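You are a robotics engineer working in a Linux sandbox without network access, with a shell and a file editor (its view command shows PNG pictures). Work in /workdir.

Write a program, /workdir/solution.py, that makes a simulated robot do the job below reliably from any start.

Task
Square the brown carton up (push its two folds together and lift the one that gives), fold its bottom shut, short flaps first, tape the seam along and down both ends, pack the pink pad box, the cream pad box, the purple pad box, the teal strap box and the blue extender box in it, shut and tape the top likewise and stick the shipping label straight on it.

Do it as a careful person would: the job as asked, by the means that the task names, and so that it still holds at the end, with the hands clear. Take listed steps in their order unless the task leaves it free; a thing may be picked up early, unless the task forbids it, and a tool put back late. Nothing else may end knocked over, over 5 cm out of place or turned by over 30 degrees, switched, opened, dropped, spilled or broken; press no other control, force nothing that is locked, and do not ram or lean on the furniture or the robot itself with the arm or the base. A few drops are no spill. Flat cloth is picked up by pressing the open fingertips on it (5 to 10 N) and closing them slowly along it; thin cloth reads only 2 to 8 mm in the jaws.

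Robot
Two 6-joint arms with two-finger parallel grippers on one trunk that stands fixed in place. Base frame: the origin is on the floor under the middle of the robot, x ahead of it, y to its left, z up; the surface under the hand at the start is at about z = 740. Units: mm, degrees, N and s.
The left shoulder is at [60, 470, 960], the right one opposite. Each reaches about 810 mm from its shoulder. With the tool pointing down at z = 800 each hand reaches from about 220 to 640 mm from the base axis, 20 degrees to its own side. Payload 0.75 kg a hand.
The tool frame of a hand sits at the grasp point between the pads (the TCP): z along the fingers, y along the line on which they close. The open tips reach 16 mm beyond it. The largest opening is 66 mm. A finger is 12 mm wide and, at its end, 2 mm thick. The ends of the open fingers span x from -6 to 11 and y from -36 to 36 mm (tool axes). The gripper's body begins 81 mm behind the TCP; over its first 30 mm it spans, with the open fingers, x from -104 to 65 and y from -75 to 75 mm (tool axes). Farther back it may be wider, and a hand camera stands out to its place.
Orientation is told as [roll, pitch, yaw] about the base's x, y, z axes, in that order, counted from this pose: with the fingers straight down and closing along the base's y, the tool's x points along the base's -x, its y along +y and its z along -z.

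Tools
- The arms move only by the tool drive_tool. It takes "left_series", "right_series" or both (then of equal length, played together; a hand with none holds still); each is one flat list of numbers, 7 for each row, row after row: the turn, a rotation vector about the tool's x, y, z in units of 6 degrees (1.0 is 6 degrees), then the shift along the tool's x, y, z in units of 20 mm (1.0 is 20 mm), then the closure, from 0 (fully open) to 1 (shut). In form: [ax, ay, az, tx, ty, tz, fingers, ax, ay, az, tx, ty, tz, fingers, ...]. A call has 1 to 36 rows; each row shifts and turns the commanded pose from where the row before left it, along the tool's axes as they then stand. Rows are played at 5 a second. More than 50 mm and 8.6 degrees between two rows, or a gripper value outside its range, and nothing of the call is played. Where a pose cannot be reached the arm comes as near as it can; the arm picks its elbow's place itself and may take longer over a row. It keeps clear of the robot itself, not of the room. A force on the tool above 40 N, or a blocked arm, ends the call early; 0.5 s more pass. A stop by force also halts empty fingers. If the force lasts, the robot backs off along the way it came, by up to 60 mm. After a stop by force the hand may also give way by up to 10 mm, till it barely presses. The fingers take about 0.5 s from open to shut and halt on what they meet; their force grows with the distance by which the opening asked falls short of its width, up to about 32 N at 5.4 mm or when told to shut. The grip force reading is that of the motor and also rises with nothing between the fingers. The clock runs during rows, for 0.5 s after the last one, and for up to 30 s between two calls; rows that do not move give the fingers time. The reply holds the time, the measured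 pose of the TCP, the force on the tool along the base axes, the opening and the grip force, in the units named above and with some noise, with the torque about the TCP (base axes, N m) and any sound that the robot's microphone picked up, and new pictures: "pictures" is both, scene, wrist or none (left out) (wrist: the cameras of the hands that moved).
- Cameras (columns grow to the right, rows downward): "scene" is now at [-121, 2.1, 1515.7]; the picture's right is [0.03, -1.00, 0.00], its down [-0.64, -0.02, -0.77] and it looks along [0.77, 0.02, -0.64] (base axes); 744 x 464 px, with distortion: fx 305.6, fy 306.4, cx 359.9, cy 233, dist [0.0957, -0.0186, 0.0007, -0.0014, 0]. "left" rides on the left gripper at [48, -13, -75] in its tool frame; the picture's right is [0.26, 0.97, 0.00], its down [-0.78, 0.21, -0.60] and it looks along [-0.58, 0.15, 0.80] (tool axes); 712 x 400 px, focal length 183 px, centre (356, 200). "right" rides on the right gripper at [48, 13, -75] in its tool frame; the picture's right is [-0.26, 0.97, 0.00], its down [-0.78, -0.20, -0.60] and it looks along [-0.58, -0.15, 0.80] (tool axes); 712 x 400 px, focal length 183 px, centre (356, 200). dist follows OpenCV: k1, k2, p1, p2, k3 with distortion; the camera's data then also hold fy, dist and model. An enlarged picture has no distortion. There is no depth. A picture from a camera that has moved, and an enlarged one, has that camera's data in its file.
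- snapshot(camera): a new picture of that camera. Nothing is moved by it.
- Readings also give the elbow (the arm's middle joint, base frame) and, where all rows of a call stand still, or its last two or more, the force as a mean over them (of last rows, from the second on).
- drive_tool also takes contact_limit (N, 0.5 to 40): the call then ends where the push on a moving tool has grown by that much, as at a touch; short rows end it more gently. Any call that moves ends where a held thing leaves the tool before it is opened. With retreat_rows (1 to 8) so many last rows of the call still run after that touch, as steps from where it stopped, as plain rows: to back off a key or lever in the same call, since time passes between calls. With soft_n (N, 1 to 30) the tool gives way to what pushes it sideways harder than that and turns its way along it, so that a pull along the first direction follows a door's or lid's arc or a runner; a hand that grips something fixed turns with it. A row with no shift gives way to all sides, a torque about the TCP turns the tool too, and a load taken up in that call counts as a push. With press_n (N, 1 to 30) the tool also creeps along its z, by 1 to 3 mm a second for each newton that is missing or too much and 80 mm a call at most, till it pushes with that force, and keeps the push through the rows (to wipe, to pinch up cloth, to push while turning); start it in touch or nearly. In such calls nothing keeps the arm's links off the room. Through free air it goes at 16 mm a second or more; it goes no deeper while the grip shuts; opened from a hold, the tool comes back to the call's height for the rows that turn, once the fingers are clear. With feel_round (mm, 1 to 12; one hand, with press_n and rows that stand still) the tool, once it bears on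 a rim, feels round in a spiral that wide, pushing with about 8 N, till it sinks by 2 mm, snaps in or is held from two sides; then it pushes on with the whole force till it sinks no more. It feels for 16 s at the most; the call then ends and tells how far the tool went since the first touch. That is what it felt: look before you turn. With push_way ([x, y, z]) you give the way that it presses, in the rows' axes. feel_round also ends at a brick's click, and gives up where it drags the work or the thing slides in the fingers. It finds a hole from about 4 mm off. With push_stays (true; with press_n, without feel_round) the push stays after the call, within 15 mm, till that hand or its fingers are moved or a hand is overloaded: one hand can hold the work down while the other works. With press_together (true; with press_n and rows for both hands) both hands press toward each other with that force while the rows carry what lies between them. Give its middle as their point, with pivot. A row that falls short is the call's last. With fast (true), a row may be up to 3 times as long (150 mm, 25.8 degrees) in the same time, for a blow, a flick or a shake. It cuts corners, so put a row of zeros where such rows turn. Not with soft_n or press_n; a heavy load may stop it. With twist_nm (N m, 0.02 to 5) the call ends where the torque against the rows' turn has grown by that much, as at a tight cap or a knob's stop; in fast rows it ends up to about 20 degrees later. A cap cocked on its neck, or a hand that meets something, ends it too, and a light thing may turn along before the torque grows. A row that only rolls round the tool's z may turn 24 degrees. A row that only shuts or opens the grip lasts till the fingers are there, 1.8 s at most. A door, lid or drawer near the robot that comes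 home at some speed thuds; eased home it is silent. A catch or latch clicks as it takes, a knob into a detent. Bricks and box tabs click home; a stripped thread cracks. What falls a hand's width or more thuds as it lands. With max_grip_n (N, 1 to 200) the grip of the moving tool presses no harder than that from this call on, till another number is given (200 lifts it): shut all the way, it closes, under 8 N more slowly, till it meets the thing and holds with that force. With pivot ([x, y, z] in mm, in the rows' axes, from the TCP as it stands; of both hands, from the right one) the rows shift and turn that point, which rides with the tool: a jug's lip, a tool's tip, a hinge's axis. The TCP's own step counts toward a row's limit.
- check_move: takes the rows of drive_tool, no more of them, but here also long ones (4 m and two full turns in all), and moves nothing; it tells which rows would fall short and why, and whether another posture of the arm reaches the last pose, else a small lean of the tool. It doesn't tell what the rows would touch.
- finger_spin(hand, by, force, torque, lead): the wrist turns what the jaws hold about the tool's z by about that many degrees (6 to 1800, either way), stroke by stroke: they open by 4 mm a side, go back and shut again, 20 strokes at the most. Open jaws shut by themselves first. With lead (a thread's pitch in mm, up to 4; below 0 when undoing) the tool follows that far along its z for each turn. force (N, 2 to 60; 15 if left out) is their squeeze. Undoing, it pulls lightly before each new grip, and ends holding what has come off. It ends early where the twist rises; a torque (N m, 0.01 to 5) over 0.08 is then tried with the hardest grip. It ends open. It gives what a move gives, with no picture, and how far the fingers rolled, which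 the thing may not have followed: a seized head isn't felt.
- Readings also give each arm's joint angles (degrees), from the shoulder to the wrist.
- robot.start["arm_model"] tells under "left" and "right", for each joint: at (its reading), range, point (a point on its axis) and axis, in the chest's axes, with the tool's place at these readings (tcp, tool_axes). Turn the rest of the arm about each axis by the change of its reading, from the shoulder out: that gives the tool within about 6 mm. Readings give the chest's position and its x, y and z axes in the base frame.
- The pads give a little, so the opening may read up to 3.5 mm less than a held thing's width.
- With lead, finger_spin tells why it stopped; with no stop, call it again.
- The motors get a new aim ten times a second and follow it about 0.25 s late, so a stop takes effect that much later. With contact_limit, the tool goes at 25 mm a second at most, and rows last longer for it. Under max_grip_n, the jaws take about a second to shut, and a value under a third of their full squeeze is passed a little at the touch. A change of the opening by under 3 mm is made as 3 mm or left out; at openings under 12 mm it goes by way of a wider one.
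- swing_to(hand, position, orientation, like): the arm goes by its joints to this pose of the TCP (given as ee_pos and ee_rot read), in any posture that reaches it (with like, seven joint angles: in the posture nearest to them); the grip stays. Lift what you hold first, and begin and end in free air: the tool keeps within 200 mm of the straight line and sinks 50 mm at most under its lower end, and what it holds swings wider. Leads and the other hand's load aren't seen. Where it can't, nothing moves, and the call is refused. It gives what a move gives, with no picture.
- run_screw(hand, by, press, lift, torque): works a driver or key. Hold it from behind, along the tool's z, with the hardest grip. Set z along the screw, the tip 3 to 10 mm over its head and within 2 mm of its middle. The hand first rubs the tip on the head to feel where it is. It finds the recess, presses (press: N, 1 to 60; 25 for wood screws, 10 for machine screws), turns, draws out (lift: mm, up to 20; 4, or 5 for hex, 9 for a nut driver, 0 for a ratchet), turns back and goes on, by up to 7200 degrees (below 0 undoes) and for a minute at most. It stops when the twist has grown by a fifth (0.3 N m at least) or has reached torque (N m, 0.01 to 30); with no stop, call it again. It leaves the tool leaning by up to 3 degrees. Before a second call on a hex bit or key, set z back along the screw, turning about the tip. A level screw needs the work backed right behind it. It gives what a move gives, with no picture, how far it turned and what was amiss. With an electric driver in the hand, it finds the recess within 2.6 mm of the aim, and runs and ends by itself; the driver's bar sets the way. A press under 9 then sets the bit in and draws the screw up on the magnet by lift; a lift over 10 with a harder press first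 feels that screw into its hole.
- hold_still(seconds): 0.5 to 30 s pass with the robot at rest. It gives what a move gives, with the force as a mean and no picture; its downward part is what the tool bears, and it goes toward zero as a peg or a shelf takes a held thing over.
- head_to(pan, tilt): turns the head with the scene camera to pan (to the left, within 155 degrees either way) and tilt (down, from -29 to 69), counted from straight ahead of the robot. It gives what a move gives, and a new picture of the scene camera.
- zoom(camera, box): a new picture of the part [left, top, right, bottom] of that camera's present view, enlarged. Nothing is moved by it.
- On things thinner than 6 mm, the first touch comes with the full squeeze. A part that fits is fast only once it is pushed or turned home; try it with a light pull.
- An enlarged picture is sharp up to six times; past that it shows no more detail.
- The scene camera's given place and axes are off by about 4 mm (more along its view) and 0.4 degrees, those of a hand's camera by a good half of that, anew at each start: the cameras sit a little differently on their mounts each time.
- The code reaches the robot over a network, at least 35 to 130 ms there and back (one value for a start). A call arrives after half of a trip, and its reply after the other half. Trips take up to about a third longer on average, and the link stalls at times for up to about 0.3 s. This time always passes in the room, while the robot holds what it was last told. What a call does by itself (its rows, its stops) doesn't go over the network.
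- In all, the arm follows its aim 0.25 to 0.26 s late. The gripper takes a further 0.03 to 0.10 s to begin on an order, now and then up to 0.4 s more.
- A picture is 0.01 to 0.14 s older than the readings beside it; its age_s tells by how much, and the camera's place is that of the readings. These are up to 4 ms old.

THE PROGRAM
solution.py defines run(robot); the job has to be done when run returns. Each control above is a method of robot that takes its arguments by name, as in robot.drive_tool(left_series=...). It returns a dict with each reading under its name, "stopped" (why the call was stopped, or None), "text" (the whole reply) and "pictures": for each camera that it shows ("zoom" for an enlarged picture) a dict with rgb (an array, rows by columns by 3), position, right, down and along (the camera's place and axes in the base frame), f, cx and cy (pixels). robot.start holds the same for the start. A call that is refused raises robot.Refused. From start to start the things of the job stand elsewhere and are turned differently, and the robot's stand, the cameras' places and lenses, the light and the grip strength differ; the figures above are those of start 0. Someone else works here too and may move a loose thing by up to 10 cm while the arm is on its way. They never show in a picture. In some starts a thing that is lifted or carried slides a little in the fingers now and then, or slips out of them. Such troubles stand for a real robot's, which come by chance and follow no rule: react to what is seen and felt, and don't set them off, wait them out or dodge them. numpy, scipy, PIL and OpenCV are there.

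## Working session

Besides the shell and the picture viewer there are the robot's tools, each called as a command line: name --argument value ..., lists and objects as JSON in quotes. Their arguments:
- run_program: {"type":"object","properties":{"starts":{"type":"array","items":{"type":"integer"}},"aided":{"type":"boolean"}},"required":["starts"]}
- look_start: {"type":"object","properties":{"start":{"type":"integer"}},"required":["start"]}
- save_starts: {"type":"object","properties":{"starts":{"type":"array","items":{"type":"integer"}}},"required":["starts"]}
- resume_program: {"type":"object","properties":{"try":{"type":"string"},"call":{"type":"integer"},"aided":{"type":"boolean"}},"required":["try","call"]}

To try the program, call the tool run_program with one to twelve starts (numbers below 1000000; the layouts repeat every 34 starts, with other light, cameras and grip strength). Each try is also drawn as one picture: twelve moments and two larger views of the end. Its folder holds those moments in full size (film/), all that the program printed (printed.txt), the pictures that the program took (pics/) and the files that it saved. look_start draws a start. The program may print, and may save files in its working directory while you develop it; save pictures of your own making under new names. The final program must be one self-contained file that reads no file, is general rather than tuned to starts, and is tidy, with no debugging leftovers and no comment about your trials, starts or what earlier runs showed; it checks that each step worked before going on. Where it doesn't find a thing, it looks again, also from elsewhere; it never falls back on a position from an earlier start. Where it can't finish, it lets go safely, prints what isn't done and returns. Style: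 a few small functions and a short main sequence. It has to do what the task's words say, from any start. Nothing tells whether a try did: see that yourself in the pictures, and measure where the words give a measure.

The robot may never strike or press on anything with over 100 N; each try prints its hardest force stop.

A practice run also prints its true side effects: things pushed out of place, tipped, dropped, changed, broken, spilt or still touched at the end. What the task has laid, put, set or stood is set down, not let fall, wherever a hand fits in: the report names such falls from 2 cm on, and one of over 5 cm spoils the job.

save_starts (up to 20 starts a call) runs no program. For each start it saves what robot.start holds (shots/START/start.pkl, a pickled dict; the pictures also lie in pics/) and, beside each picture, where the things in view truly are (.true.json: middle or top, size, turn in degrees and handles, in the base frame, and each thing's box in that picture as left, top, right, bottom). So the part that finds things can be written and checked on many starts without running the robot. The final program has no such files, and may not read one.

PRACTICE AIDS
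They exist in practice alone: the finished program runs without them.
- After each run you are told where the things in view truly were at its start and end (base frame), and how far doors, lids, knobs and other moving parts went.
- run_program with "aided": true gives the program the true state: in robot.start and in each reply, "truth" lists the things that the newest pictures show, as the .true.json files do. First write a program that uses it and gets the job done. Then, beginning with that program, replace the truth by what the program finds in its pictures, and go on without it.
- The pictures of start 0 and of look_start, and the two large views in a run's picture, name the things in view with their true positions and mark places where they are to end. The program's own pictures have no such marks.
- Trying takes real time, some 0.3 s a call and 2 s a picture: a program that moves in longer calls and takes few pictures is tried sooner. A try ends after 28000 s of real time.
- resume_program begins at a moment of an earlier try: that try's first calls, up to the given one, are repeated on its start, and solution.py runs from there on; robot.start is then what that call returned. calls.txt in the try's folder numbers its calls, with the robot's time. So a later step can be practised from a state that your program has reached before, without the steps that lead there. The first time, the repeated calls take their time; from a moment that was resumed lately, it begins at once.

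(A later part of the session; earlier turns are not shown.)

run_program --starts '[3,16,21,15,27,8,23,24]'

```text
start 3: the program ran to its end; ended at 1467 s after 1097 calls; force stops 3, the hardest at 40 N; side effects: order gun on the floor; picture: runs/080_start3/film.png
truly, at the start (base frame, mm): brown carton middle [474.0, -86.0, 742.0], turned -83.0 degrees; pink pad box middle [565.0, 223.0, 767.0], turned 2.0 degrees; brown carton inside top [430.0, -92.0, 828.0], turned -83.0 degrees; cream pad box middle [420.0, 223.0, 767.0], turned -3.0 degrees; purple pad box middle [610.0, 137.0, 767.0], turned 0.0 degrees; teal strap box middle [487.0, 137.0, 764.0], turned 3.0 degrees; blue extender box middle [375.0, 137.0, 764.0], turned -4.0 degrees; shipping label middle [682.0, -334.0, 815.0], turned -95.0 degrees; brown carton front bottom flap middle [381.0, -98.0, 742.0], turned to 0.0 degrees (shut 90.0, open 0.0); brown carton left bottom flap middle [380.0, -63.0, 749.0], turned to 0.0 degrees (shut 90.0, open 0.0); goods board middle [495.0, 180.0, 744.0], turned -90.0 degrees; brown carton back bottom flap middle [403.0, -267.0, 752.0], turned to 0.0 degrees (shut 90.0, open 0.0); brown carton left wall middle [470.0, -51.0, 749.0], turned to 2.0 degrees (shut 90.0, open 0.0); brown carton back wall middle [496.0, -255.0, 752.0], turned to 178.0 degrees (shut 90.0, open 0.0); brown carton left top flap middle [559.0, -40.0, 749.0], turned to 0.0 degrees (shut 90.0, open 0.0); brown carton front top flap middle [567.0, -74.0, 742.0], turned to 0.0 degrees (shut 90.0, open 0.0)
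truly, at the end (base frame, mm): brown carton middle [470.0, -207.0, 792.0], turned -78.0 degrees; blue extender box middle [397.0, -200.0, 800.0], turned 5.0 degrees; shipping label middle [682.0, -334.0, 815.0], turned -95.0 degrees; brown carton back top flap middle [342.0, -230.0, 843.0], turned to 90.3 degrees (shut 90.0, open 0.0); brown carton right top flap middle [402.0, -300.0, 839.0], turned to 90.0 degrees (shut 90.0, open 0.0); brown carton back wall middle [300.0, -239.0, 792.0], turned to 89.1 degrees (shut 90.0, open 0.0); brown carton right wall middle [410.0, -342.0, 792.0], turned to 90.9 degrees (shut 90.0, open 0.0); brown carton front top flap middle [428.0, -215.0, 843.0], turned to 90.3 degrees (shut 90.0, open 0.0); brown carton left top flap middle [369.0, -146.0, 839.0], turned to 90.0 degrees (shut 90.0, open 0.0); brown carton left wall middle [361.0, -103.0, 792.0], turned to 90.9 degrees (shut 90.0, open 0.0)
truly, parts that move: brown carton front bottom flap turns from 90 (shut) to 0 (open) degrees: 0 at the start, 0 to 90.3 on the way, 90 at the end; brown carton left bottom flap turns from 90 (shut) to 0 (open) degrees: 0 at the start, 0 to 103.7 on the way, 89.7 at the end; brown carton back bottom flap turns from 90 (shut) to 0 (open) degrees: 0 at the start, 0 to 90.3 on the way, 90 at the end; brown carton left wall turns from 90 (shut) to 0 (open) degrees: 2 at the start, 2 to 135 on the way, 90.9 at the end; brown carton back wall turns from 90 (shut) to 0 (open) degrees: 178 at the start, 45 to 178 on the way, 89.1 at the end; brown carton left top flap turns from 90 (shut) to 0 (open) degrees: 0 at the start, 0 to 98.7 on the way, 90 at the end; brown carton front top flap turns from 90 (shut) to 0 (open) degrees: 0 at the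 start, -0.4 to 90.3 on the way, 90.3 at the end; brown carton right bottom flap turns from 90 (shut) to 0 (open) degrees: -0 at the start, -0 to 100.6 on the way, 89.7 at the end
tape_seam: a move was cut short: stopped in row 2 (right hand): the force on the tool passed its limit at 40 N (the readings are from after the stop); the commanded pose is now the measured one
tape_seam: the tape gun was not found
tape_seam: the tape gun was not found
close: tape_seam did not work
tape_seam: the tape gun was not found
tape_seam: the tape gun was not found
tape_seam: the tape gun was not found
close: tape_seam did not work
tape_seam: the tape gun was not found
tape_seam: the tape gun was not found
tape_seam: the tape gun was not found
close: tape_seam did not work
tape_seam: the tape gun was not found
tape_seam: the tape gun was not found
tape_seam: the tape gun was not found
close: tape_seam did not work
tape_seam: the tape gun was not found
tape_seam: the tape gun was not found
tape_seam: the tape gun was not found
close: tape_seam did not work
EXC Failed('close did not work')

start 16: the program ran to its end; ended at 489 s after 378 calls; force stops 1, the hardest at 42 N; side effects: none; picture: runs/080_start16/film.png
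truly, at the start (base frame, mm): brown carton middle [368.0, 72.0, 742.0], turned -81.0 degrees; pink pad box middle [360.0, 280.0, 767.0], turned 177.0 degrees; brown carton inside top [324.0, 65.0, 828.0], turned -81.0 degrees; cream pad box middle [505.0, 267.0, 767.0], turned 172.0 degrees; purple pad box middle [323.0, 370.0, 767.0], turned 175.0 degrees; teal strap box middle [445.0, 359.0, 764.0], turned 178.0 degrees; blue extender box middle [557.0, 349.0, 764.0], turned 171.0 degrees; shipping label middle [607.0, -150.0, 815.0], turned -128.0 degrees; goods board middle [434.0, 317.0, 744.0], turned 85.0 degrees; brown carton back bottom flap middle [302.0, -110.0, 752.0], turned to 0.0 degrees (shut 90.0, open 0.0); brown carton front bottom flap middle [275.0, 58.0, 742.0], turned to 0.0 degrees (shut 90.0, open 0.0); brown carton back wall middle [395.0, -95.0, 752.0], turned to 178.0 degrees (shut 90.0, open 0.0); brown carton left bottom flap middle [273.0, 93.0, 749.0], turned to 0.0 degrees (shut 90.0, open 0.0); brown carton left wall middle [362.0, 107.0, 749.0], turned to 2.0 degrees (shut 90.0, open 0.0); brown carton back top flap middle [487.0, -80.0, 752.0], turned to 0.0 degrees (shut 90.0, open 0.0); brown carton front top flap middle [460.0, 87.0, 742.0], turned to 0.0 degrees (shut 90.0, open 0.0)
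truly, at the end (base frame, mm): brown carton middle [350.0, -204.0, 860.0], turned -57.0 degrees; pink pad box middle [367.0, 290.0, 767.0], turned 178.0 degrees; brown carton inside top [398.0, -173.0, 940.0], turned -57.0 degrees; cream pad box middle [506.0, 276.0, 767.0], turned 174.0 degrees; purple pad box middle [321.0, 373.0, 767.0], turned 177.0 degrees; teal strap box middle [444.0, 366.0, 764.0], turned 180.0 degrees; blue extender box middle [556.0, 359.0, 764.0], turned 173.0 degrees; shipping label middle [607.0, -150.0, 815.0], turned -128.0 degrees; brown carton front bottom flap middle [314.0, -227.0, 944.0], turned to 0.1 degrees (shut 90.0, open 0.0); brown carton right bottom flap middle [453.0, -301.0, 979.0], turned to 0.5 degrees (shut 90.0, open 0.0); brown carton back bottom flap middle [458.0, -171.0, 1022.0], turned to 0.3 degrees (shut 90.0, open 0.0); brown carton left bottom flap middle [322.0, -96.0, 979.0], turned to 0.3 degrees (shut 90.0, open 0.0); brown carton right wall middle [488.0, -278.0, 899.0], turned to 79.4 degrees (shut 90.0, open 0.0); red tape gun middle [416.0, -386.0, 769.0], turned 2.0 degrees; brown carton back wall middle [495.0, -148.0, 939.0], turned to 100.6 degrees (shut 90.0, open 0.0); brown carton left wall middle [357.0, -73.0, 900.0], turned to 79.4 degrees (shut 90.0, open 0.0)
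truly, parts that move: brown carton back bottom flap turns from 90 (shut) to 0 (open) degrees: 0 at the start, 0 to 0.3 on the way, 0.3 at the end; brown carton front bottom flap turns from 90 (shut) to 0 (open) degrees: 0 at the start, 0 to 0.1 on the way, 0.1 at the end; brown carton back wall turns from 90 (shut) to 0 (open) degrees: 178 at the start, 45 to 178 on the way, 100.6 at the end; brown carton left bottom flap turns from 90 (shut) to 0 (open) degrees: 0 at the start, 0 to 0.3 on the way, 0.3 at the end; brown carton left wall turns from 90 (shut) to 0 (open) degrees: 2 at the start, 2 to 135 on the way, 79.4 at the end; brown carton back top flap turns from 90 (shut) to 0 (open) degrees: 0 at the start, -2.9 to 0.2 on the way, -1.3 at the end; brown carton front top flap turns from 90 (shut) to 0 (open) degrees: 0 at the start, -0.1 to 2.6 on the way, 2.6 at the end; brown carton right bottom flap turns from 90 (shut) to 0 (open) degrees: -0 at the start, -0 to 0.5 on the way, 0.5 at the end
square_up: a move was cut short: stopped in row 1 (left hand): the force on the tool passed its limit at 42 N (the readings are from after the stop); the commanded pose is now the measured one
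square_up: the carton has not opened
turn_bottom_up: the carton with its bottom open was not found
turn_bottom_up: the carton with its bottom open was not found
turn_bottom_up: the carton with its bottom open was not found
turn_bottom_up: the carton with its bottom open was not found
turn_bottom_up: the carton with its bottom open was not found
EXC Failed('turn_bottom_up did not work')

start 21: the program ran to its end; ended at 1915 s after 1427 calls; force stops 0; side effects: none; picture: runs/080_start21/film.png
truly, at the start (base frame, mm): pink pad box middle [385.0, 27.0, 767.0], turned 177.0 degrees; brown carton inside top [391.0, -189.0, 828.0], turned -81.0 degrees; cream pad box middle [530.0, 13.0, 767.0], turned 172.0 degrees; purple pad box middle [349.0, 117.0, 767.0], turned 175.0 degrees; teal strap box middle [471.0, 105.0, 764.0], turned 178.0 degrees; blue extender box middle [583.0, 95.0, 764.0], turned 171.0 degrees; shipping label middle [702.0, -352.0, 815.0], turned -114.0 degrees; brown carton left bottom flap middle [341.0, -162.0, 749.0], turned to 0.0 degrees (shut 90.0, open 0.0); brown carton front bottom flap middle [342.0, -197.0, 742.0], turned to 0.0 degrees (shut 90.0, open 0.0); brown carton left wall middle [429.0, -147.0, 749.0], turned to 2.0 degrees (shut 90.0, open 0.0); brown carton back bottom flap middle [369.0, -365.0, 752.0], turned to 0.0 degrees (shut 90.0, open 0.0); brown carton back wall middle [462.0, -350.0, 752.0], turned to 178.0 degrees (shut 90.0, open 0.0); brown carton left top flap middle [518.0, -133.0, 749.0], turned to 0.0 degrees (shut 90.0, open 0.0); brown carton front top flap middle [528.0, -167.0, 742.0], turned to 0.0 degrees (shut 90.0, open 0.0); brown carton back top flap middle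 [554.0, -335.0, 752.0], turned to 0.0 degrees (shut 90.0, open 0.0); goods board middle [459.0, 63.0, 744.0], turned 85.0 degrees
truly, at the end (base frame, mm): brown carton middle [442.0, -245.0, 792.0], turned -73.0 degrees; cream pad box middle [371.0, -271.0, 762.0], turned -163.0 degrees; teal strap box middle [379.0, -295.0, 800.0], turned -162.0 degrees; blue extender box middle [364.0, -236.0, 800.0], turned -162.0 degrees; shipping label middle [702.0, -352.0, 815.0], turned -114.0 degrees; brown carton back top flap middle [308.0, -281.0, 869.0], turned to 52.8 degrees (shut 90.0, open 0.0); brown carton right top flap middle [383.0, -343.0, 840.0], turned to 88.8 degrees (shut 90.0, open 0.0); brown carton back wall middle [275.0, -291.0, 792.0], turned to 88.1 degrees (shut 90.0, open 0.0); brown carton front top flap middle [409.0, -256.0, 869.0], turned to 53.0 degrees (shut 90.0, open 0.0); brown carton left top flap middle [334.0, -194.0, 840.0], turned to 88.8 degrees (shut 90.0, open 0.0); brown carton right wall middle [395.0, -385.0, 792.0], turned to 91.9 degrees (shut 90.0, open 0.0); brown carton left wall middle [322.0, -152.0, 792.0], turned to 91.9 degrees (shut 90.0, open 0.0); red tape gun middle [449.0, -563.0, 769.0], turned 22.0 degrees
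truly, parts that move: brown carton left bottom flap turns from 90 (shut) to 0 (open) degrees: 0 at the start, 0 to 98.8 on the way, 89.7 at the end; brown carton front bottom flap turns from 90 (shut) to 0 (open) degrees: 0 at the start, 0 to 90.3 on the way, 90 at the end; brown carton left wall turns from 90 (shut) to 0 (open) degrees: 2 at the start, 2 to 135 on the way, 91.9 at the end; brown carton back bottom flap turns from 90 (shut) to 0 (open) degrees: 0 at the start, 0 to 90.3 on the way, 90 at the end; brown carton back wall turns from 90 (shut) to 0 (open) degrees: 178 at the start, 45 to 178 on the way, 88.1 at the end; brown carton left top flap turns from 90 (shut) to 0 (open) degrees: 0 at the start, -1.3 to 97.3 on the way, 88.8 at the end; brown carton front top flap turns from 90 (shut) to 0 (open) degrees: 0 at the start, -0.6 to 90.3 on the way, 53 at the end; brown carton back top flap turns from 90 (shut) to 0 (open) degrees: 0 at the start, -1.1 to 90.3 on the way, 52.8 at the end
close: the tape does not stick all along
pack: a finger has landed on the pink box
close: the tape does not stick all along
close: the tape does not stick all along
close: the tape does not stick all along
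close: the tape does not stick all along
close: the tape does not stick all along
EXC Failed('close did not work')

start 15: the program ran to its end; ended at 1944 s after 1343 calls; force stops 0; side effects: none; picture: runs/080_start15/film.png
truly, at the start (base frame, mm): pink pad box middle [365.0, 66.0, 767.0], turned -178.0 degrees; brown carton inside top [411.0, -207.0, 828.0], turned -94.0 degrees; cream pad box middle [510.0, 65.0, 767.0], turned 177.0 degrees; purple pad box middle [320.0, 152.0, 767.0], turned 180.0 degrees; teal strap box middle [443.0, 152.0, 764.0], turned -177.0 degrees; blue extender box middle [555.0, 151.0, 764.0], turned 176.0 degrees; shipping label middle [708.0, -387.0, 815.0], turned -114.0 degrees; brown carton left wall middle [458.0, -175.0, 749.0], turned to 2.0 degrees (shut 90.0, open 0.0); brown carton front bottom flap middle [362.0, -203.0, 742.0], turned to 0.0 degrees (shut 90.0, open 0.0); brown carton left bottom flap middle [368.0, -168.0, 749.0], turned to 0.0 degrees (shut 90.0, open 0.0); brown carton back wall middle [443.0, -379.0, 752.0], turned to 178.0 degrees (shut 90.0, open 0.0); brown carton front top flap middle [549.0, -217.0, 742.0], turned to 0.0 degrees (shut 90.0, open 0.0); brown carton left top flap middle [548.0, -182.0, 749.0], turned to 0.0 degrees (shut 90.0, open 0.0); brown carton back bottom flap middle [349.0, -372.0, 752.0], turned to 0.0 degrees (shut 90.0, open 0.0); brown carton back top flap middle [536.0, -387.0, 752.0], turned to 0.0 degrees (shut 90.0, open 0.0); goods board middle [435.0, 109.0, 744.0], turned 90.0 degrees
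truly, at the end (base frame, mm): brown carton middle [457.0, -269.0, 792.0], turned -75.0 degrees; shipping label middle [708.0, -387.0, 815.0], turned -114.0 degrees; brown carton back top flap middle [330.0, -300.0, 843.0], turned to 90.3 degrees (shut 90.0, open 0.0); brown carton right top flap middle [393.0, -366.0, 839.0], turned to 90.0 degrees (shut 90.0, open 0.0); brown carton back wall middle [288.0, -311.0, 792.0], turned to 89.0 degrees (shut 90.0, open 0.0); brown carton front top flap middle [415.0, -280.0, 843.0], turned to 90.3 degrees (shut 90.0, open 0.0); brown carton left top flap middle [351.0, -214.0, 839.0], turned to 90.0 degrees (shut 90.0, open 0.0); brown carton right wall middle [403.0, -408.0, 792.0], turned to 91.0 degrees (shut 90.0, open 0.0); brown carton left wall middle [341.0, -172.0, 792.0], turned to 91.0 degrees (shut 90.0, open 0.0)
truly, parts that move: brown carton left wall turns from 90 (shut) to 0 (open) degrees: 2 at the start, 2 to 135 on the way, 91 at the end; brown carton front bottom flap turns from 90 (shut) to 0 (open) degrees: 0 at the start, 0 to 90.3 on the way, 90 at the end; brown carton left bottom flap turns from 90 (shut) to 0 (open) degrees: 0 at the start, 0 to 97.2 on the way, 89.7 at the end; brown carton back wall turns from 90 (shut) to 0 (open) degrees: 178 at the start, 45 to 178 on the way, 89 at the end; brown carton front top flap turns from 90 (shut) to 0 (open) degrees: 0 at the start, -0.3 to 90.3 on the way, 90.3 at the end; brown carton left top flap turns from 90 (shut) to 0 (open) degrees: 0 at the start, -1.8 to 98.3 on the way, 90 at the end; brown carton back bottom flap turns from 90 (shut) to 0 (open) degrees: 0 at the start, 0 to 90.3 on the way, 90 at the end; brown carton back top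 flap turns from 90 (shut) to 0 (open) degrees: 0 at the start, -1 to 90.3 on the way, 90.3 at the end
pack: a finger has landed on the cream box
pack: the cream box is not in the hand
pack: a move was cut short: stopped in row 5 (left hand): the held thing left the tool; the commanded pose is now the measured one
close: the tape does not stick all along
close: the tape does not stick all along
close: the tape does not stick all along
close: the tape does not stick all along
close: a move was cut short: stopped in row 4 (right hand): the held thing left the tool; the commanded pose is now the measured one
EXC Failed('close did not work')

start 27: the program ran to its end; ended at 1232 s after 888 calls; force stops 0; side effects: none; picture: runs/080_start27/film.png
truly, at the start (base frame, mm): pink pad box middle [562.0, 152.0, 767.0], turned -2.0 degrees; brown carton inside top [426.0, -123.0, 828.0], turned -100.0 degrees; cream pad box middle [418.0, 161.0, 767.0], turned -7.0 degrees; purple pad box middle [602.0, 63.0, 767.0], turned -4.0 degrees; teal strap box middle [479.0, 71.0, 764.0], turned -1.0 degrees; blue extender box middle [368.0, 78.0, 764.0], turned -8.0 degrees; shipping label middle [685.0, -367.0, 815.0], turned -98.0 degrees; goods board middle [490.0, 113.0, 744.0], turned -94.0 degrees; brown carton left bottom flap middle [387.0, -81.0, 749.0], turned to 0.0 degrees (shut 90.0, open 0.0); brown carton back bottom flap middle [348.0, -282.0, 752.0], turned to 0.0 degrees (shut 90.0, open 0.0); brown carton front bottom flap middle [377.0, -115.0, 742.0], turned to 0.0 degrees (shut 90.0, open 0.0); brown carton left wall middle [476.0, -97.0, 749.0], turned to 2.0 degrees (shut 90.0, open 0.0); brown carton back wall middle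 [440.0, -299.0, 752.0], turned to 178.0 degrees (shut 90.0, open 0.0); brown carton left top flap middle [564.0, -112.0, 749.0], turned to 0.0 degrees (shut 90.0, open 0.0); brown carton back top flap middle [532.0, -315.0, 752.0], turned to 0.0 degrees (shut 90.0, open 0.0); brown carton front top flap middle [562.0, -148.0, 742.0], turned to 0.0 degrees (shut 90.0, open 0.0)
truly, at the end (base frame, mm): brown carton middle [315.0, -273.0, 876.0], turned -71.0 degrees; pink pad box middle [566.0, 160.0, 767.0], turned -1.0 degrees; brown carton inside top [397.0, -245.0, 921.0], turned -71.0 degrees; cream pad box middle [421.0, 167.0, 767.0], turned -6.0 degrees; purple pad box middle [607.0, 71.0, 767.0], turned -3.0 degrees; teal strap box middle [486.0, 85.0, 764.0], turned -1.0 degrees; blue extender box middle [372.0, 83.0, 764.0], turned -7.0 degrees; shipping label middle [685.0, -367.0, 815.0], turned -98.0 degrees; brown carton front bottom flap middle [356.0, -259.0, 927.0], turned to 90.2 degrees (shut 90.0, open 0.0); brown carton right bottom flap middle [421.0, -318.0, 923.0], turned to 89.9 degrees (shut 90.0, open 0.0); brown carton right wall middle [435.0, -359.0, 876.0], turned to 91.0 degrees (shut 90.0, open 0.0); brown carton back bottom flap middle [437.0, -228.0, 927.0], turned to 90.2 degrees (shut 90.0, open 0.0); brown carton left bottom flap middle [372.0, -169.0, 923.0], turned to 89.9 degrees (shut 90.0, open 0.0); brown carton front top flap middle [316.0, -272.0, 783.0], turned to 1.7 degrees (shut 90.0, open 0.0); brown carton left wall middle [358.0, -128.0, 876.0], turned to 91.0 degrees (shut 90.0, open 0.0); brown carton back wall middle [478.0, -214.0, 876.0], turned to 89.0 degrees (shut 90.0, open 0.0)
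truly, parts that move: brown carton left bottom flap turns from 90 (shut) to 0 (open) degrees: 0 at the start, 0 to 97.6 on the way, 89.9 at the end; brown carton back bottom flap turns from 90 (shut) to 0 (open) degrees: 0 at the start, 0 to 90.3 on the way, 90.2 at the end; brown carton front bottom flap turns from 90 (shut) to 0 (open) degrees: 0 at the start, 0 to 90.3 on the way, 90.2 at the end; brown carton left wall turns from 90 (shut) to 0 (open) degrees: 2 at the start, 2 to 135 on the way, 91 at the end; brown carton back wall turns from 90 (shut) to 0 (open) degrees: 178 at the start, 45 to 178 on the way, 89 at the end; brown carton left top flap turns from 90 (shut) to 0 (open) degrees: 0 at the start, 0 to 0 on the way, 0 at the end; brown carton back top flap turns from 90 (shut) to 0 (open) degrees: 0 at the start, -2.6 to 3.1 on the way, 2.1 at the end; brown carton front top flap turns from 90 (shut) to 0 (open) degrees: 0 at the start, -0.7 to 2.4 on the way, 1.7 at the end
square_up: the carton has not opened
close: the tape does not stick all along
close: the tape does not stick all along
close: the tape does not stick all along
close: the tape does not stick all along
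close: the tape does not stick all along
EXC Failed('close did not work')

start 8: the program ran to its end; ended at 738 s after 602 calls; force stops 0; side effects: none; picture: runs/080_start8/film.png
truly, at the start (base frame, mm): pink pad box middle [608.0, 380.0, 767.0], turned 1.0 degrees; brown carton inside top [440.0, 35.0, 828.0], turned -109.0 degrees; cream pad box middle [463.0, 382.0, 767.0], turned -4.0 degrees; purple pad box middle [652.0, 293.0, 767.0], turned -1.0 degrees; teal strap box middle [529.0, 295.0, 764.0], turned 2.0 degrees; blue extender box middle [417.0, 296.0, 764.0], turned -5.0 degrees; shipping label middle [662.0, -172.0, 815.0], turned -84.0 degrees; brown carton back bottom flap middle [338.0, -109.0, 752.0], turned to 0.0 degrees (shut 90.0, open 0.0); brown carton front bottom flap middle [394.0, 51.0, 742.0], turned to 0.0 degrees (shut 90.0, open 0.0); brown carton left bottom flap middle [409.0, 83.0, 749.0], turned to 0.0 degrees (shut 90.0, open 0.0); brown carton back wall middle [426.0, -140.0, 752.0], turned to 178.0 degrees (shut 90.0, open 0.0); brown carton left wall middle [494.0, 54.0, 749.0], turned to 2.0 degrees (shut 90.0, open 0.0); goods board middle [538.0, 338.0, 744.0], turned -91.0 degrees; brown carton back top flap middle [515.0, -171.0, 752.0], turned to 0.0 degrees (shut 90.0, open 0.0); brown carton front top flap middle [571.0, -11.0, 742.0], turned to 0.0 degrees (shut 90.0, open 0.0); brown carton left top flap middle [579.0, 24.0, 749.0], turned to 0.0 degrees (shut 90.0, open 0.0)
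truly, at the end (base frame, mm): brown carton middle [298.0, -240.0, 876.0], turned -59.0 degrees; pink pad box middle [608.0, 380.0, 767.0], turned 1.0 degrees; brown carton inside top [372.0, -195.0, 921.0], turned -59.0 degrees; cream pad box middle [463.0, 382.0, 767.0], turned -4.0 degrees; purple pad box middle [652.0, 293.0, 767.0], turned -1.0 degrees; teal strap box middle [529.0, 295.0, 764.0], turned 2.0 degrees; blue extender box middle [417.0, 296.0, 764.0], turned -5.0 degrees; shipping label middle [662.0, -172.0, 815.0], turned -84.0 degrees; brown carton front bottom flap middle [327.0, -222.0, 954.0], turned to 52.0 degrees (shut 90.0, open 0.0); brown carton right bottom flap middle [413.0, -263.0, 925.0], turned to 87.6 degrees (shut 90.0, open 0.0); brown carton right wall middle [435.0, -300.0, 876.0], turned to 89.8 degrees (shut 90.0, open 0.0); brown carton back bottom flap middle [418.0, -169.0, 954.0], turned to 52.3 degrees (shut 90.0, open 0.0); brown carton left bottom flap middle [332.0, -128.0, 925.0], turned to 87.5 degrees (shut 90.0, open 0.0); brown carton front top flap middle [298.0, -239.0, 783.0], turned to 0.7 degrees (shut 90.0, open 0.0); brown carton left wall middle [310.0, -91.0, 876.0], turned to 89.8 degrees (shut 90.0, open 0.0); brown carton back wall middle [447.0, -151.0, 876.0], turned to 90.2 degrees (shut 90.0, open 0.0)
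truly, parts that move: brown carton back bottom flap turns from 90 (shut) to 0 (open) degrees: 0 at the start, 0 to 90.3 on the way, 52.3 at the end; brown carton front bottom flap turns from 90 (shut) to 0 (open) degrees: 0 at the start, 0 to 90.3 on the way, 52 at the end; brown carton left bottom flap turns from 90 (shut) to 0 (open) degrees: 0 at the start, 0 to 93.4 on the way, 87.5 at the end; brown carton back wall turns from 90 (shut) to 0 (open) degrees: 178 at the start, 45 to 178 on the way, 90.2 at the end; brown carton left wall turns from 90 (shut) to 0 (open) degrees: 2 at the start, 2 to 135 on the way, 89.8 at the end; brown carton back top flap turns from 90 (shut) to 0 (open) degrees: 0 at the start, -1.3 to 0.8 on the way, 0.1 at the end; brown carton front top flap turns from 90 (shut) to 0 (open) degrees: 0 at the start, 0 to 2.7 on the way, 0.7 at the end; brown carton left top flap turns from 90 (shut) to 0 (open) degrees: 0 at the start, 0 to 0 on the way, 0 at the end
square_up: the carton does not stay square
tape_seam: the tape gun was not found
tape_seam: the tape gun was not found
tape_seam: the tape gun was not found
close: tape_seam did not work
tape_seam: the tape gun was not found
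tape_seam: the tape gun was not found
tape_seam: the tape gun was not found
close: tape_seam did not work
tape_seam: the tape gun was not found
tape_seam: the tape gun was not found
tape_seam: the tape gun was not found
close: tape_seam did not work
tape_seam: the tape gun was not found
tape_seam: the tape gun was not found
tape_seam: the tape gun was not found
close: tape_seam did not work
tape_seam: the tape gun was not found
tape_seam: the tape gun was not found
tape_seam: the tape gun was not found
close: tape_seam did not work
EXC Failed('close did not work')

start 23: the program ran to its end; ended at 719 s after 552 calls; force stops 0; side effects: none; picture: runs/080_start23/film.png
truly, at the start (base frame, mm): pink pad box middle [617.0, 241.0, 767.0], turned 1.0 degrees; brown carton inside top [429.0, -36.0, 828.0], turned -110.0 degrees; cream pad box middle [472.0, 244.0, 767.0], turned -4.0 degrees; purple pad box middle [660.0, 154.0, 767.0], turned -1.0 degrees; teal strap box middle [537.0, 156.0, 764.0], turned 2.0 degrees; blue extender box middle [425.0, 159.0, 764.0], turned -5.0 degrees; shipping label middle [727.0, -264.0, 815.0], turned -102.0 degrees; brown carton back wall middle [414.0, -211.0, 752.0], turned to 178.0 degrees (shut 90.0, open 0.0); brown carton back bottom flap middle [325.0, -179.0, 752.0], turned to 0.0 degrees (shut 90.0, open 0.0); brown carton front bottom flap middle [382.0, -19.0, 742.0], turned to 0.0 degrees (shut 90.0, open 0.0); brown carton back top flap middle [502.0, -242.0, 752.0], turned to 0.0 degrees (shut 90.0, open 0.0); brown carton left wall middle [482.0, -17.0, 749.0], turned to 2.0 degrees (shut 90.0, open 0.0); brown carton left bottom flap middle [398.0, 13.0, 749.0], turned to 0.0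 degrees (shut 90.0, open 0.0); brown carton front top flap middle [559.0, -82.0, 742.0], turned to 0.0 degrees (shut 90.0, open 0.0); brown carton left top flap middle [567.0, -47.0, 749.0], turned to 0.0 degrees (shut 90.0, open 0.0); red tape gun middle [487.0, -432.0, 769.0], turned 3.0 degrees
truly, at the end (base frame, mm): brown carton middle [300.0, -252.0, 876.0], turned -52.0 degrees; pink pad box middle [617.0, 241.0, 767.0], turned 1.0 degrees; brown carton inside top [368.0, -199.0, 921.0], turned -52.0 degrees; cream pad box middle [472.0, 244.0, 767.0], turned -4.0 degrees; purple pad box middle [660.0, 154.0, 767.0], turned -1.0 degrees; teal strap box middle [537.0, 156.0, 764.0], turned 2.0 degrees; blue extender box middle [425.0, 160.0, 764.0], turned -4.0 degrees; shipping label middle [727.0, -264.0, 815.0], turned -102.0 degrees; brown carton front bottom flap middle [327.0, -231.0, 954.0], turned to 52.3 degrees (shut 90.0, open 0.0); brown carton right bottom flap middle [417.0, -261.0, 925.0], turned to 87.5 degrees (shut 90.0, open 0.0); brown carton right wall middle [443.0, -295.0, 876.0], turned to 89.8 degrees (shut 90.0, open 0.0); brown carton left bottom flap middle [320.0, -137.0, 925.0], turned to 87.5 degrees (shut 90.0, open 0.0); brown carton back bottom flap middle [410.0, -167.0, 954.0], turned to 52.2 degrees (shut 90.0, open 0.0); brown carton front top flap middle [300.0, -252.0, 783.0], turned to 0.5 degrees (shut 90.0, open 0.0); brown carton left wall middle [294.0, -102.0, 876.0], turned to 89.8 degrees (shut 90.0, open 0.0); brown carton right top flap middle [443.0, -295.0, 787.0], turned to 0.0 degrees (shut 90.0, open 0.0)
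truly, parts that move: brown carton back wall turns from 90 (shut) to 0 (open) degrees: 178 at the start, 45 to 178 on the way, 90.2 at the end; brown carton back bottom flap turns from 90 (shut) to 0 (open) degrees: 0 at the start, 0 to 90.3 on the way, 52.2 at the end; brown carton front bottom flap turns from 90 (shut) to 0 (open) degrees: 0 at the start, 0 to 90.3 on the way, 52.3 at the end; brown carton back top flap turns from 90 (shut) to 0 (open) degrees: 0 at the start, 0 to 1.7 on the way, 1.3 at the end; brown carton left wall turns from 90 (shut) to 0 (open) degrees: 2 at the start, 2 to 135 on the way, 89.8 at the end; brown carton left bottom flap turns from 90 (shut) to 0 (open) degrees: 0 at the start, 0 to 105 on the way, 87.5 at the end; brown carton front top flap turns from 90 (shut) to 0 (open) degrees: 0 at the start, 0 to 4.6 on the way, 0.5 at the end; brown carton left top flap turns from 90 (shut) to 0 (open) degrees: 0 at the start, 0 to 0 on the way, 0 at the end
tape_seam: a move was cut short: out of reach
tape_seam: a move was cut short: out of reach
tape_seam: a move was cut short: out of reach
close: tape_seam did not work
tape_seam: a move was cut short: out of reach
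tape_seam: a move was cut short: out of reach
tape_seam: a move was cut short: out of reach
close: tape_seam did not work
tape_seam: a move was cut short: out of reach
tape_seam: a move was cut short: out of reach
tape_seam: a move was cut short: out of reach
close: tape_seam did not work
tape_seam: a move was cut short: out of reach
tape_seam: a move was cut short: out of reach
tape_seam: a move was cut short: out of reach
close: tape_seam did not work
tape_seam: a move was cut short: out of reach
tape_seam: a move was cut short: out of reach
tape_seam: a move was cut short: out of reach
close: tape_seam did not work
EXC Failed('close did not work')

start 24: the program ran to its end; ended at 1779 s after 1132 calls; force stops 1, the hardest at 40 N; side effects: none; picture: runs/080_start24/film.png
truly, at the start (base frame, mm): brown carton middle [400.0, 4.0, 742.0], turned -87.0 degrees; pink pad box middle [374.0, 282.0, 767.0], turned 173.0 degrees; brown carton inside top [356.0, 1.0, 828.0], turned -87.0 degrees; cream pad box middle [517.0, 259.0, 767.0], turned 168.0 degrees; purple pad box middle [343.0, 374.0, 767.0], turned 171.0 degrees; teal strap box middle [465.0, 354.0, 764.0], turned 174.0 degrees; blue extender box middle [575.0, 336.0, 764.0], turned 167.0 degrees; shipping label middle [644.0, -183.0, 815.0], turned -69.0 degrees; goods board middle [450.0, 313.0, 744.0], turned 81.0 degrees; brown carton left bottom flap middle [309.0, 34.0, 749.0], turned to 0.0 degrees (shut 90.0, open 0.0); brown carton front bottom flap middle [307.0, -2.0, 742.0], turned to 0.0 degrees (shut 90.0, open 0.0); brown carton left wall middle [399.0, 39.0, 749.0], turned to 2.0 degrees (shut 90.0, open 0.0); brown carton back bottom flap middle [316.0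, -171.0, 752.0], turned to 0.0 degrees (shut 90.0, open 0.0); brown carton back wall middle [410.0, -166.0, 752.0], turned to 178.0 degrees (shut 90.0, open 0.0); brown carton left top flap middle [488.0, 44.0, 749.0], turned to 0.0 degrees (shut 90.0, open 0.0); brown carton front top flap middle [494.0, 9.0, 742.0], turned to 0.0 degrees (shut 90.0, open 0.0)
truly, at the end (base frame, mm): brown carton middle [329.0, -211.0, 876.0], turned -71.0 degrees; pink pad box middle [374.0, 282.0, 767.0], turned 173.0 degrees; brown carton inside top [411.0, -183.0, 921.0], turned -71.0 degrees; cream pad box middle [517.0, 259.0, 767.0], turned 168.0 degrees; purple pad box middle [343.0, 374.0, 767.0], turned 171.0 degrees; teal strap box middle [465.0, 354.0, 764.0], turned 174.0 degrees; blue extender box middle [575.0, 336.0, 764.0], turned 167.0 degrees; shipping label middle [644.0, -183.0, 815.0], turned -69.0 degrees; brown carton back bottom flap middle [451.0, -163.0, 928.0], turned to 88.3 degrees (shut 90.0, open 0.0); brown carton front bottom flap middle [370.0, -197.0, 928.0], turned to 88.7 degrees (shut 90.0, open 0.0); brown carton right bottom flap middle [435.0, -255.0, 923.0], turned to 89.7 degrees (shut 90.0, open 0.0); brown carton left bottom flap middle [386.0, -105.0, 923.0], turned to 89.7 degrees (shut 90.0, open 0.0); brown carton back wall middle [492.0, -149.0, 876.0], turned to 88.1 degrees (shut 90.0, open 0.0); brown carton right wall middle [451.0, -295.0, 876.0], turned to 91.9 degrees (shut 90.0, open 0.0); goods board middle [450.0, 313.0, 744.0], turned 81.0 degrees; brown carton left wall middle [371.0, -65.0, 876.0], turned to 91.9 degrees (shut 90.0, open 0.0)
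truly, parts that move: brown carton left bottom flap turns from 90 (shut) to 0 (open) degrees: 0 at the start, 0 to 97.1 on the way, 89.7 at the end; brown carton front bottom flap turns from 90 (shut) to 0 (open) degrees: 0 at the start, 0 to 90.3 on the way, 88.7 at the end; brown carton left wall turns from 90 (shut) to 0 (open) degrees: 2 at the start, 2 to 94.7 on the way, 91.9 at the end; brown carton back bottom flap turns from 90 (shut) to 0 (open) degrees: 0 at the start, 0 to 90.3 on the way, 88.3 at the end; brown carton back wall turns from 90 (shut) to 0 (open) degrees: 178 at the start, 45 to 178 on the way, 88.1 at the end; brown carton left top flap turns from 90 (shut) to 0 (open) degrees: 0 at the start, 0 to 0 on the way, 0 at the end; brown carton front top flap turns from 90 (shut) to 0 (open) degrees: 0 at the start, 0 to 4.9 on the way, 0.8 at the end; brown carton right bottom flap turns from 90 (shut) to 0 (open) degrees: -0 at the start, -0 to 101.4 on the way, 89.7 at the end
close: a move was cut short: stopped in row 2 (left hand): the force on the tool passed its limit at 40 N (the readings are from after the stop); the commanded pose is now the measured one
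tape_seam: the tape gun was not found
tape_seam: the tape gun was not found
tape_seam: the tape gun was not found
close: tape_seam did not work
tape_seam: the tape gun was not found
tape_seam: the tape gun was not found
tape_seam: the tape gun was not found
close: tape_seam did not work
tape_seam: the tape gun was not found
tape_seam: the tape gun was not found
tape_seam: the tape gun was not found
close: tape_seam did not work
tape_seam: the tape gun was not found
tape_seam: the tape gun was not found
tape_seam: the tape gun was not found
close: tape_seam did not work
EXC Failed('close did not work')
```

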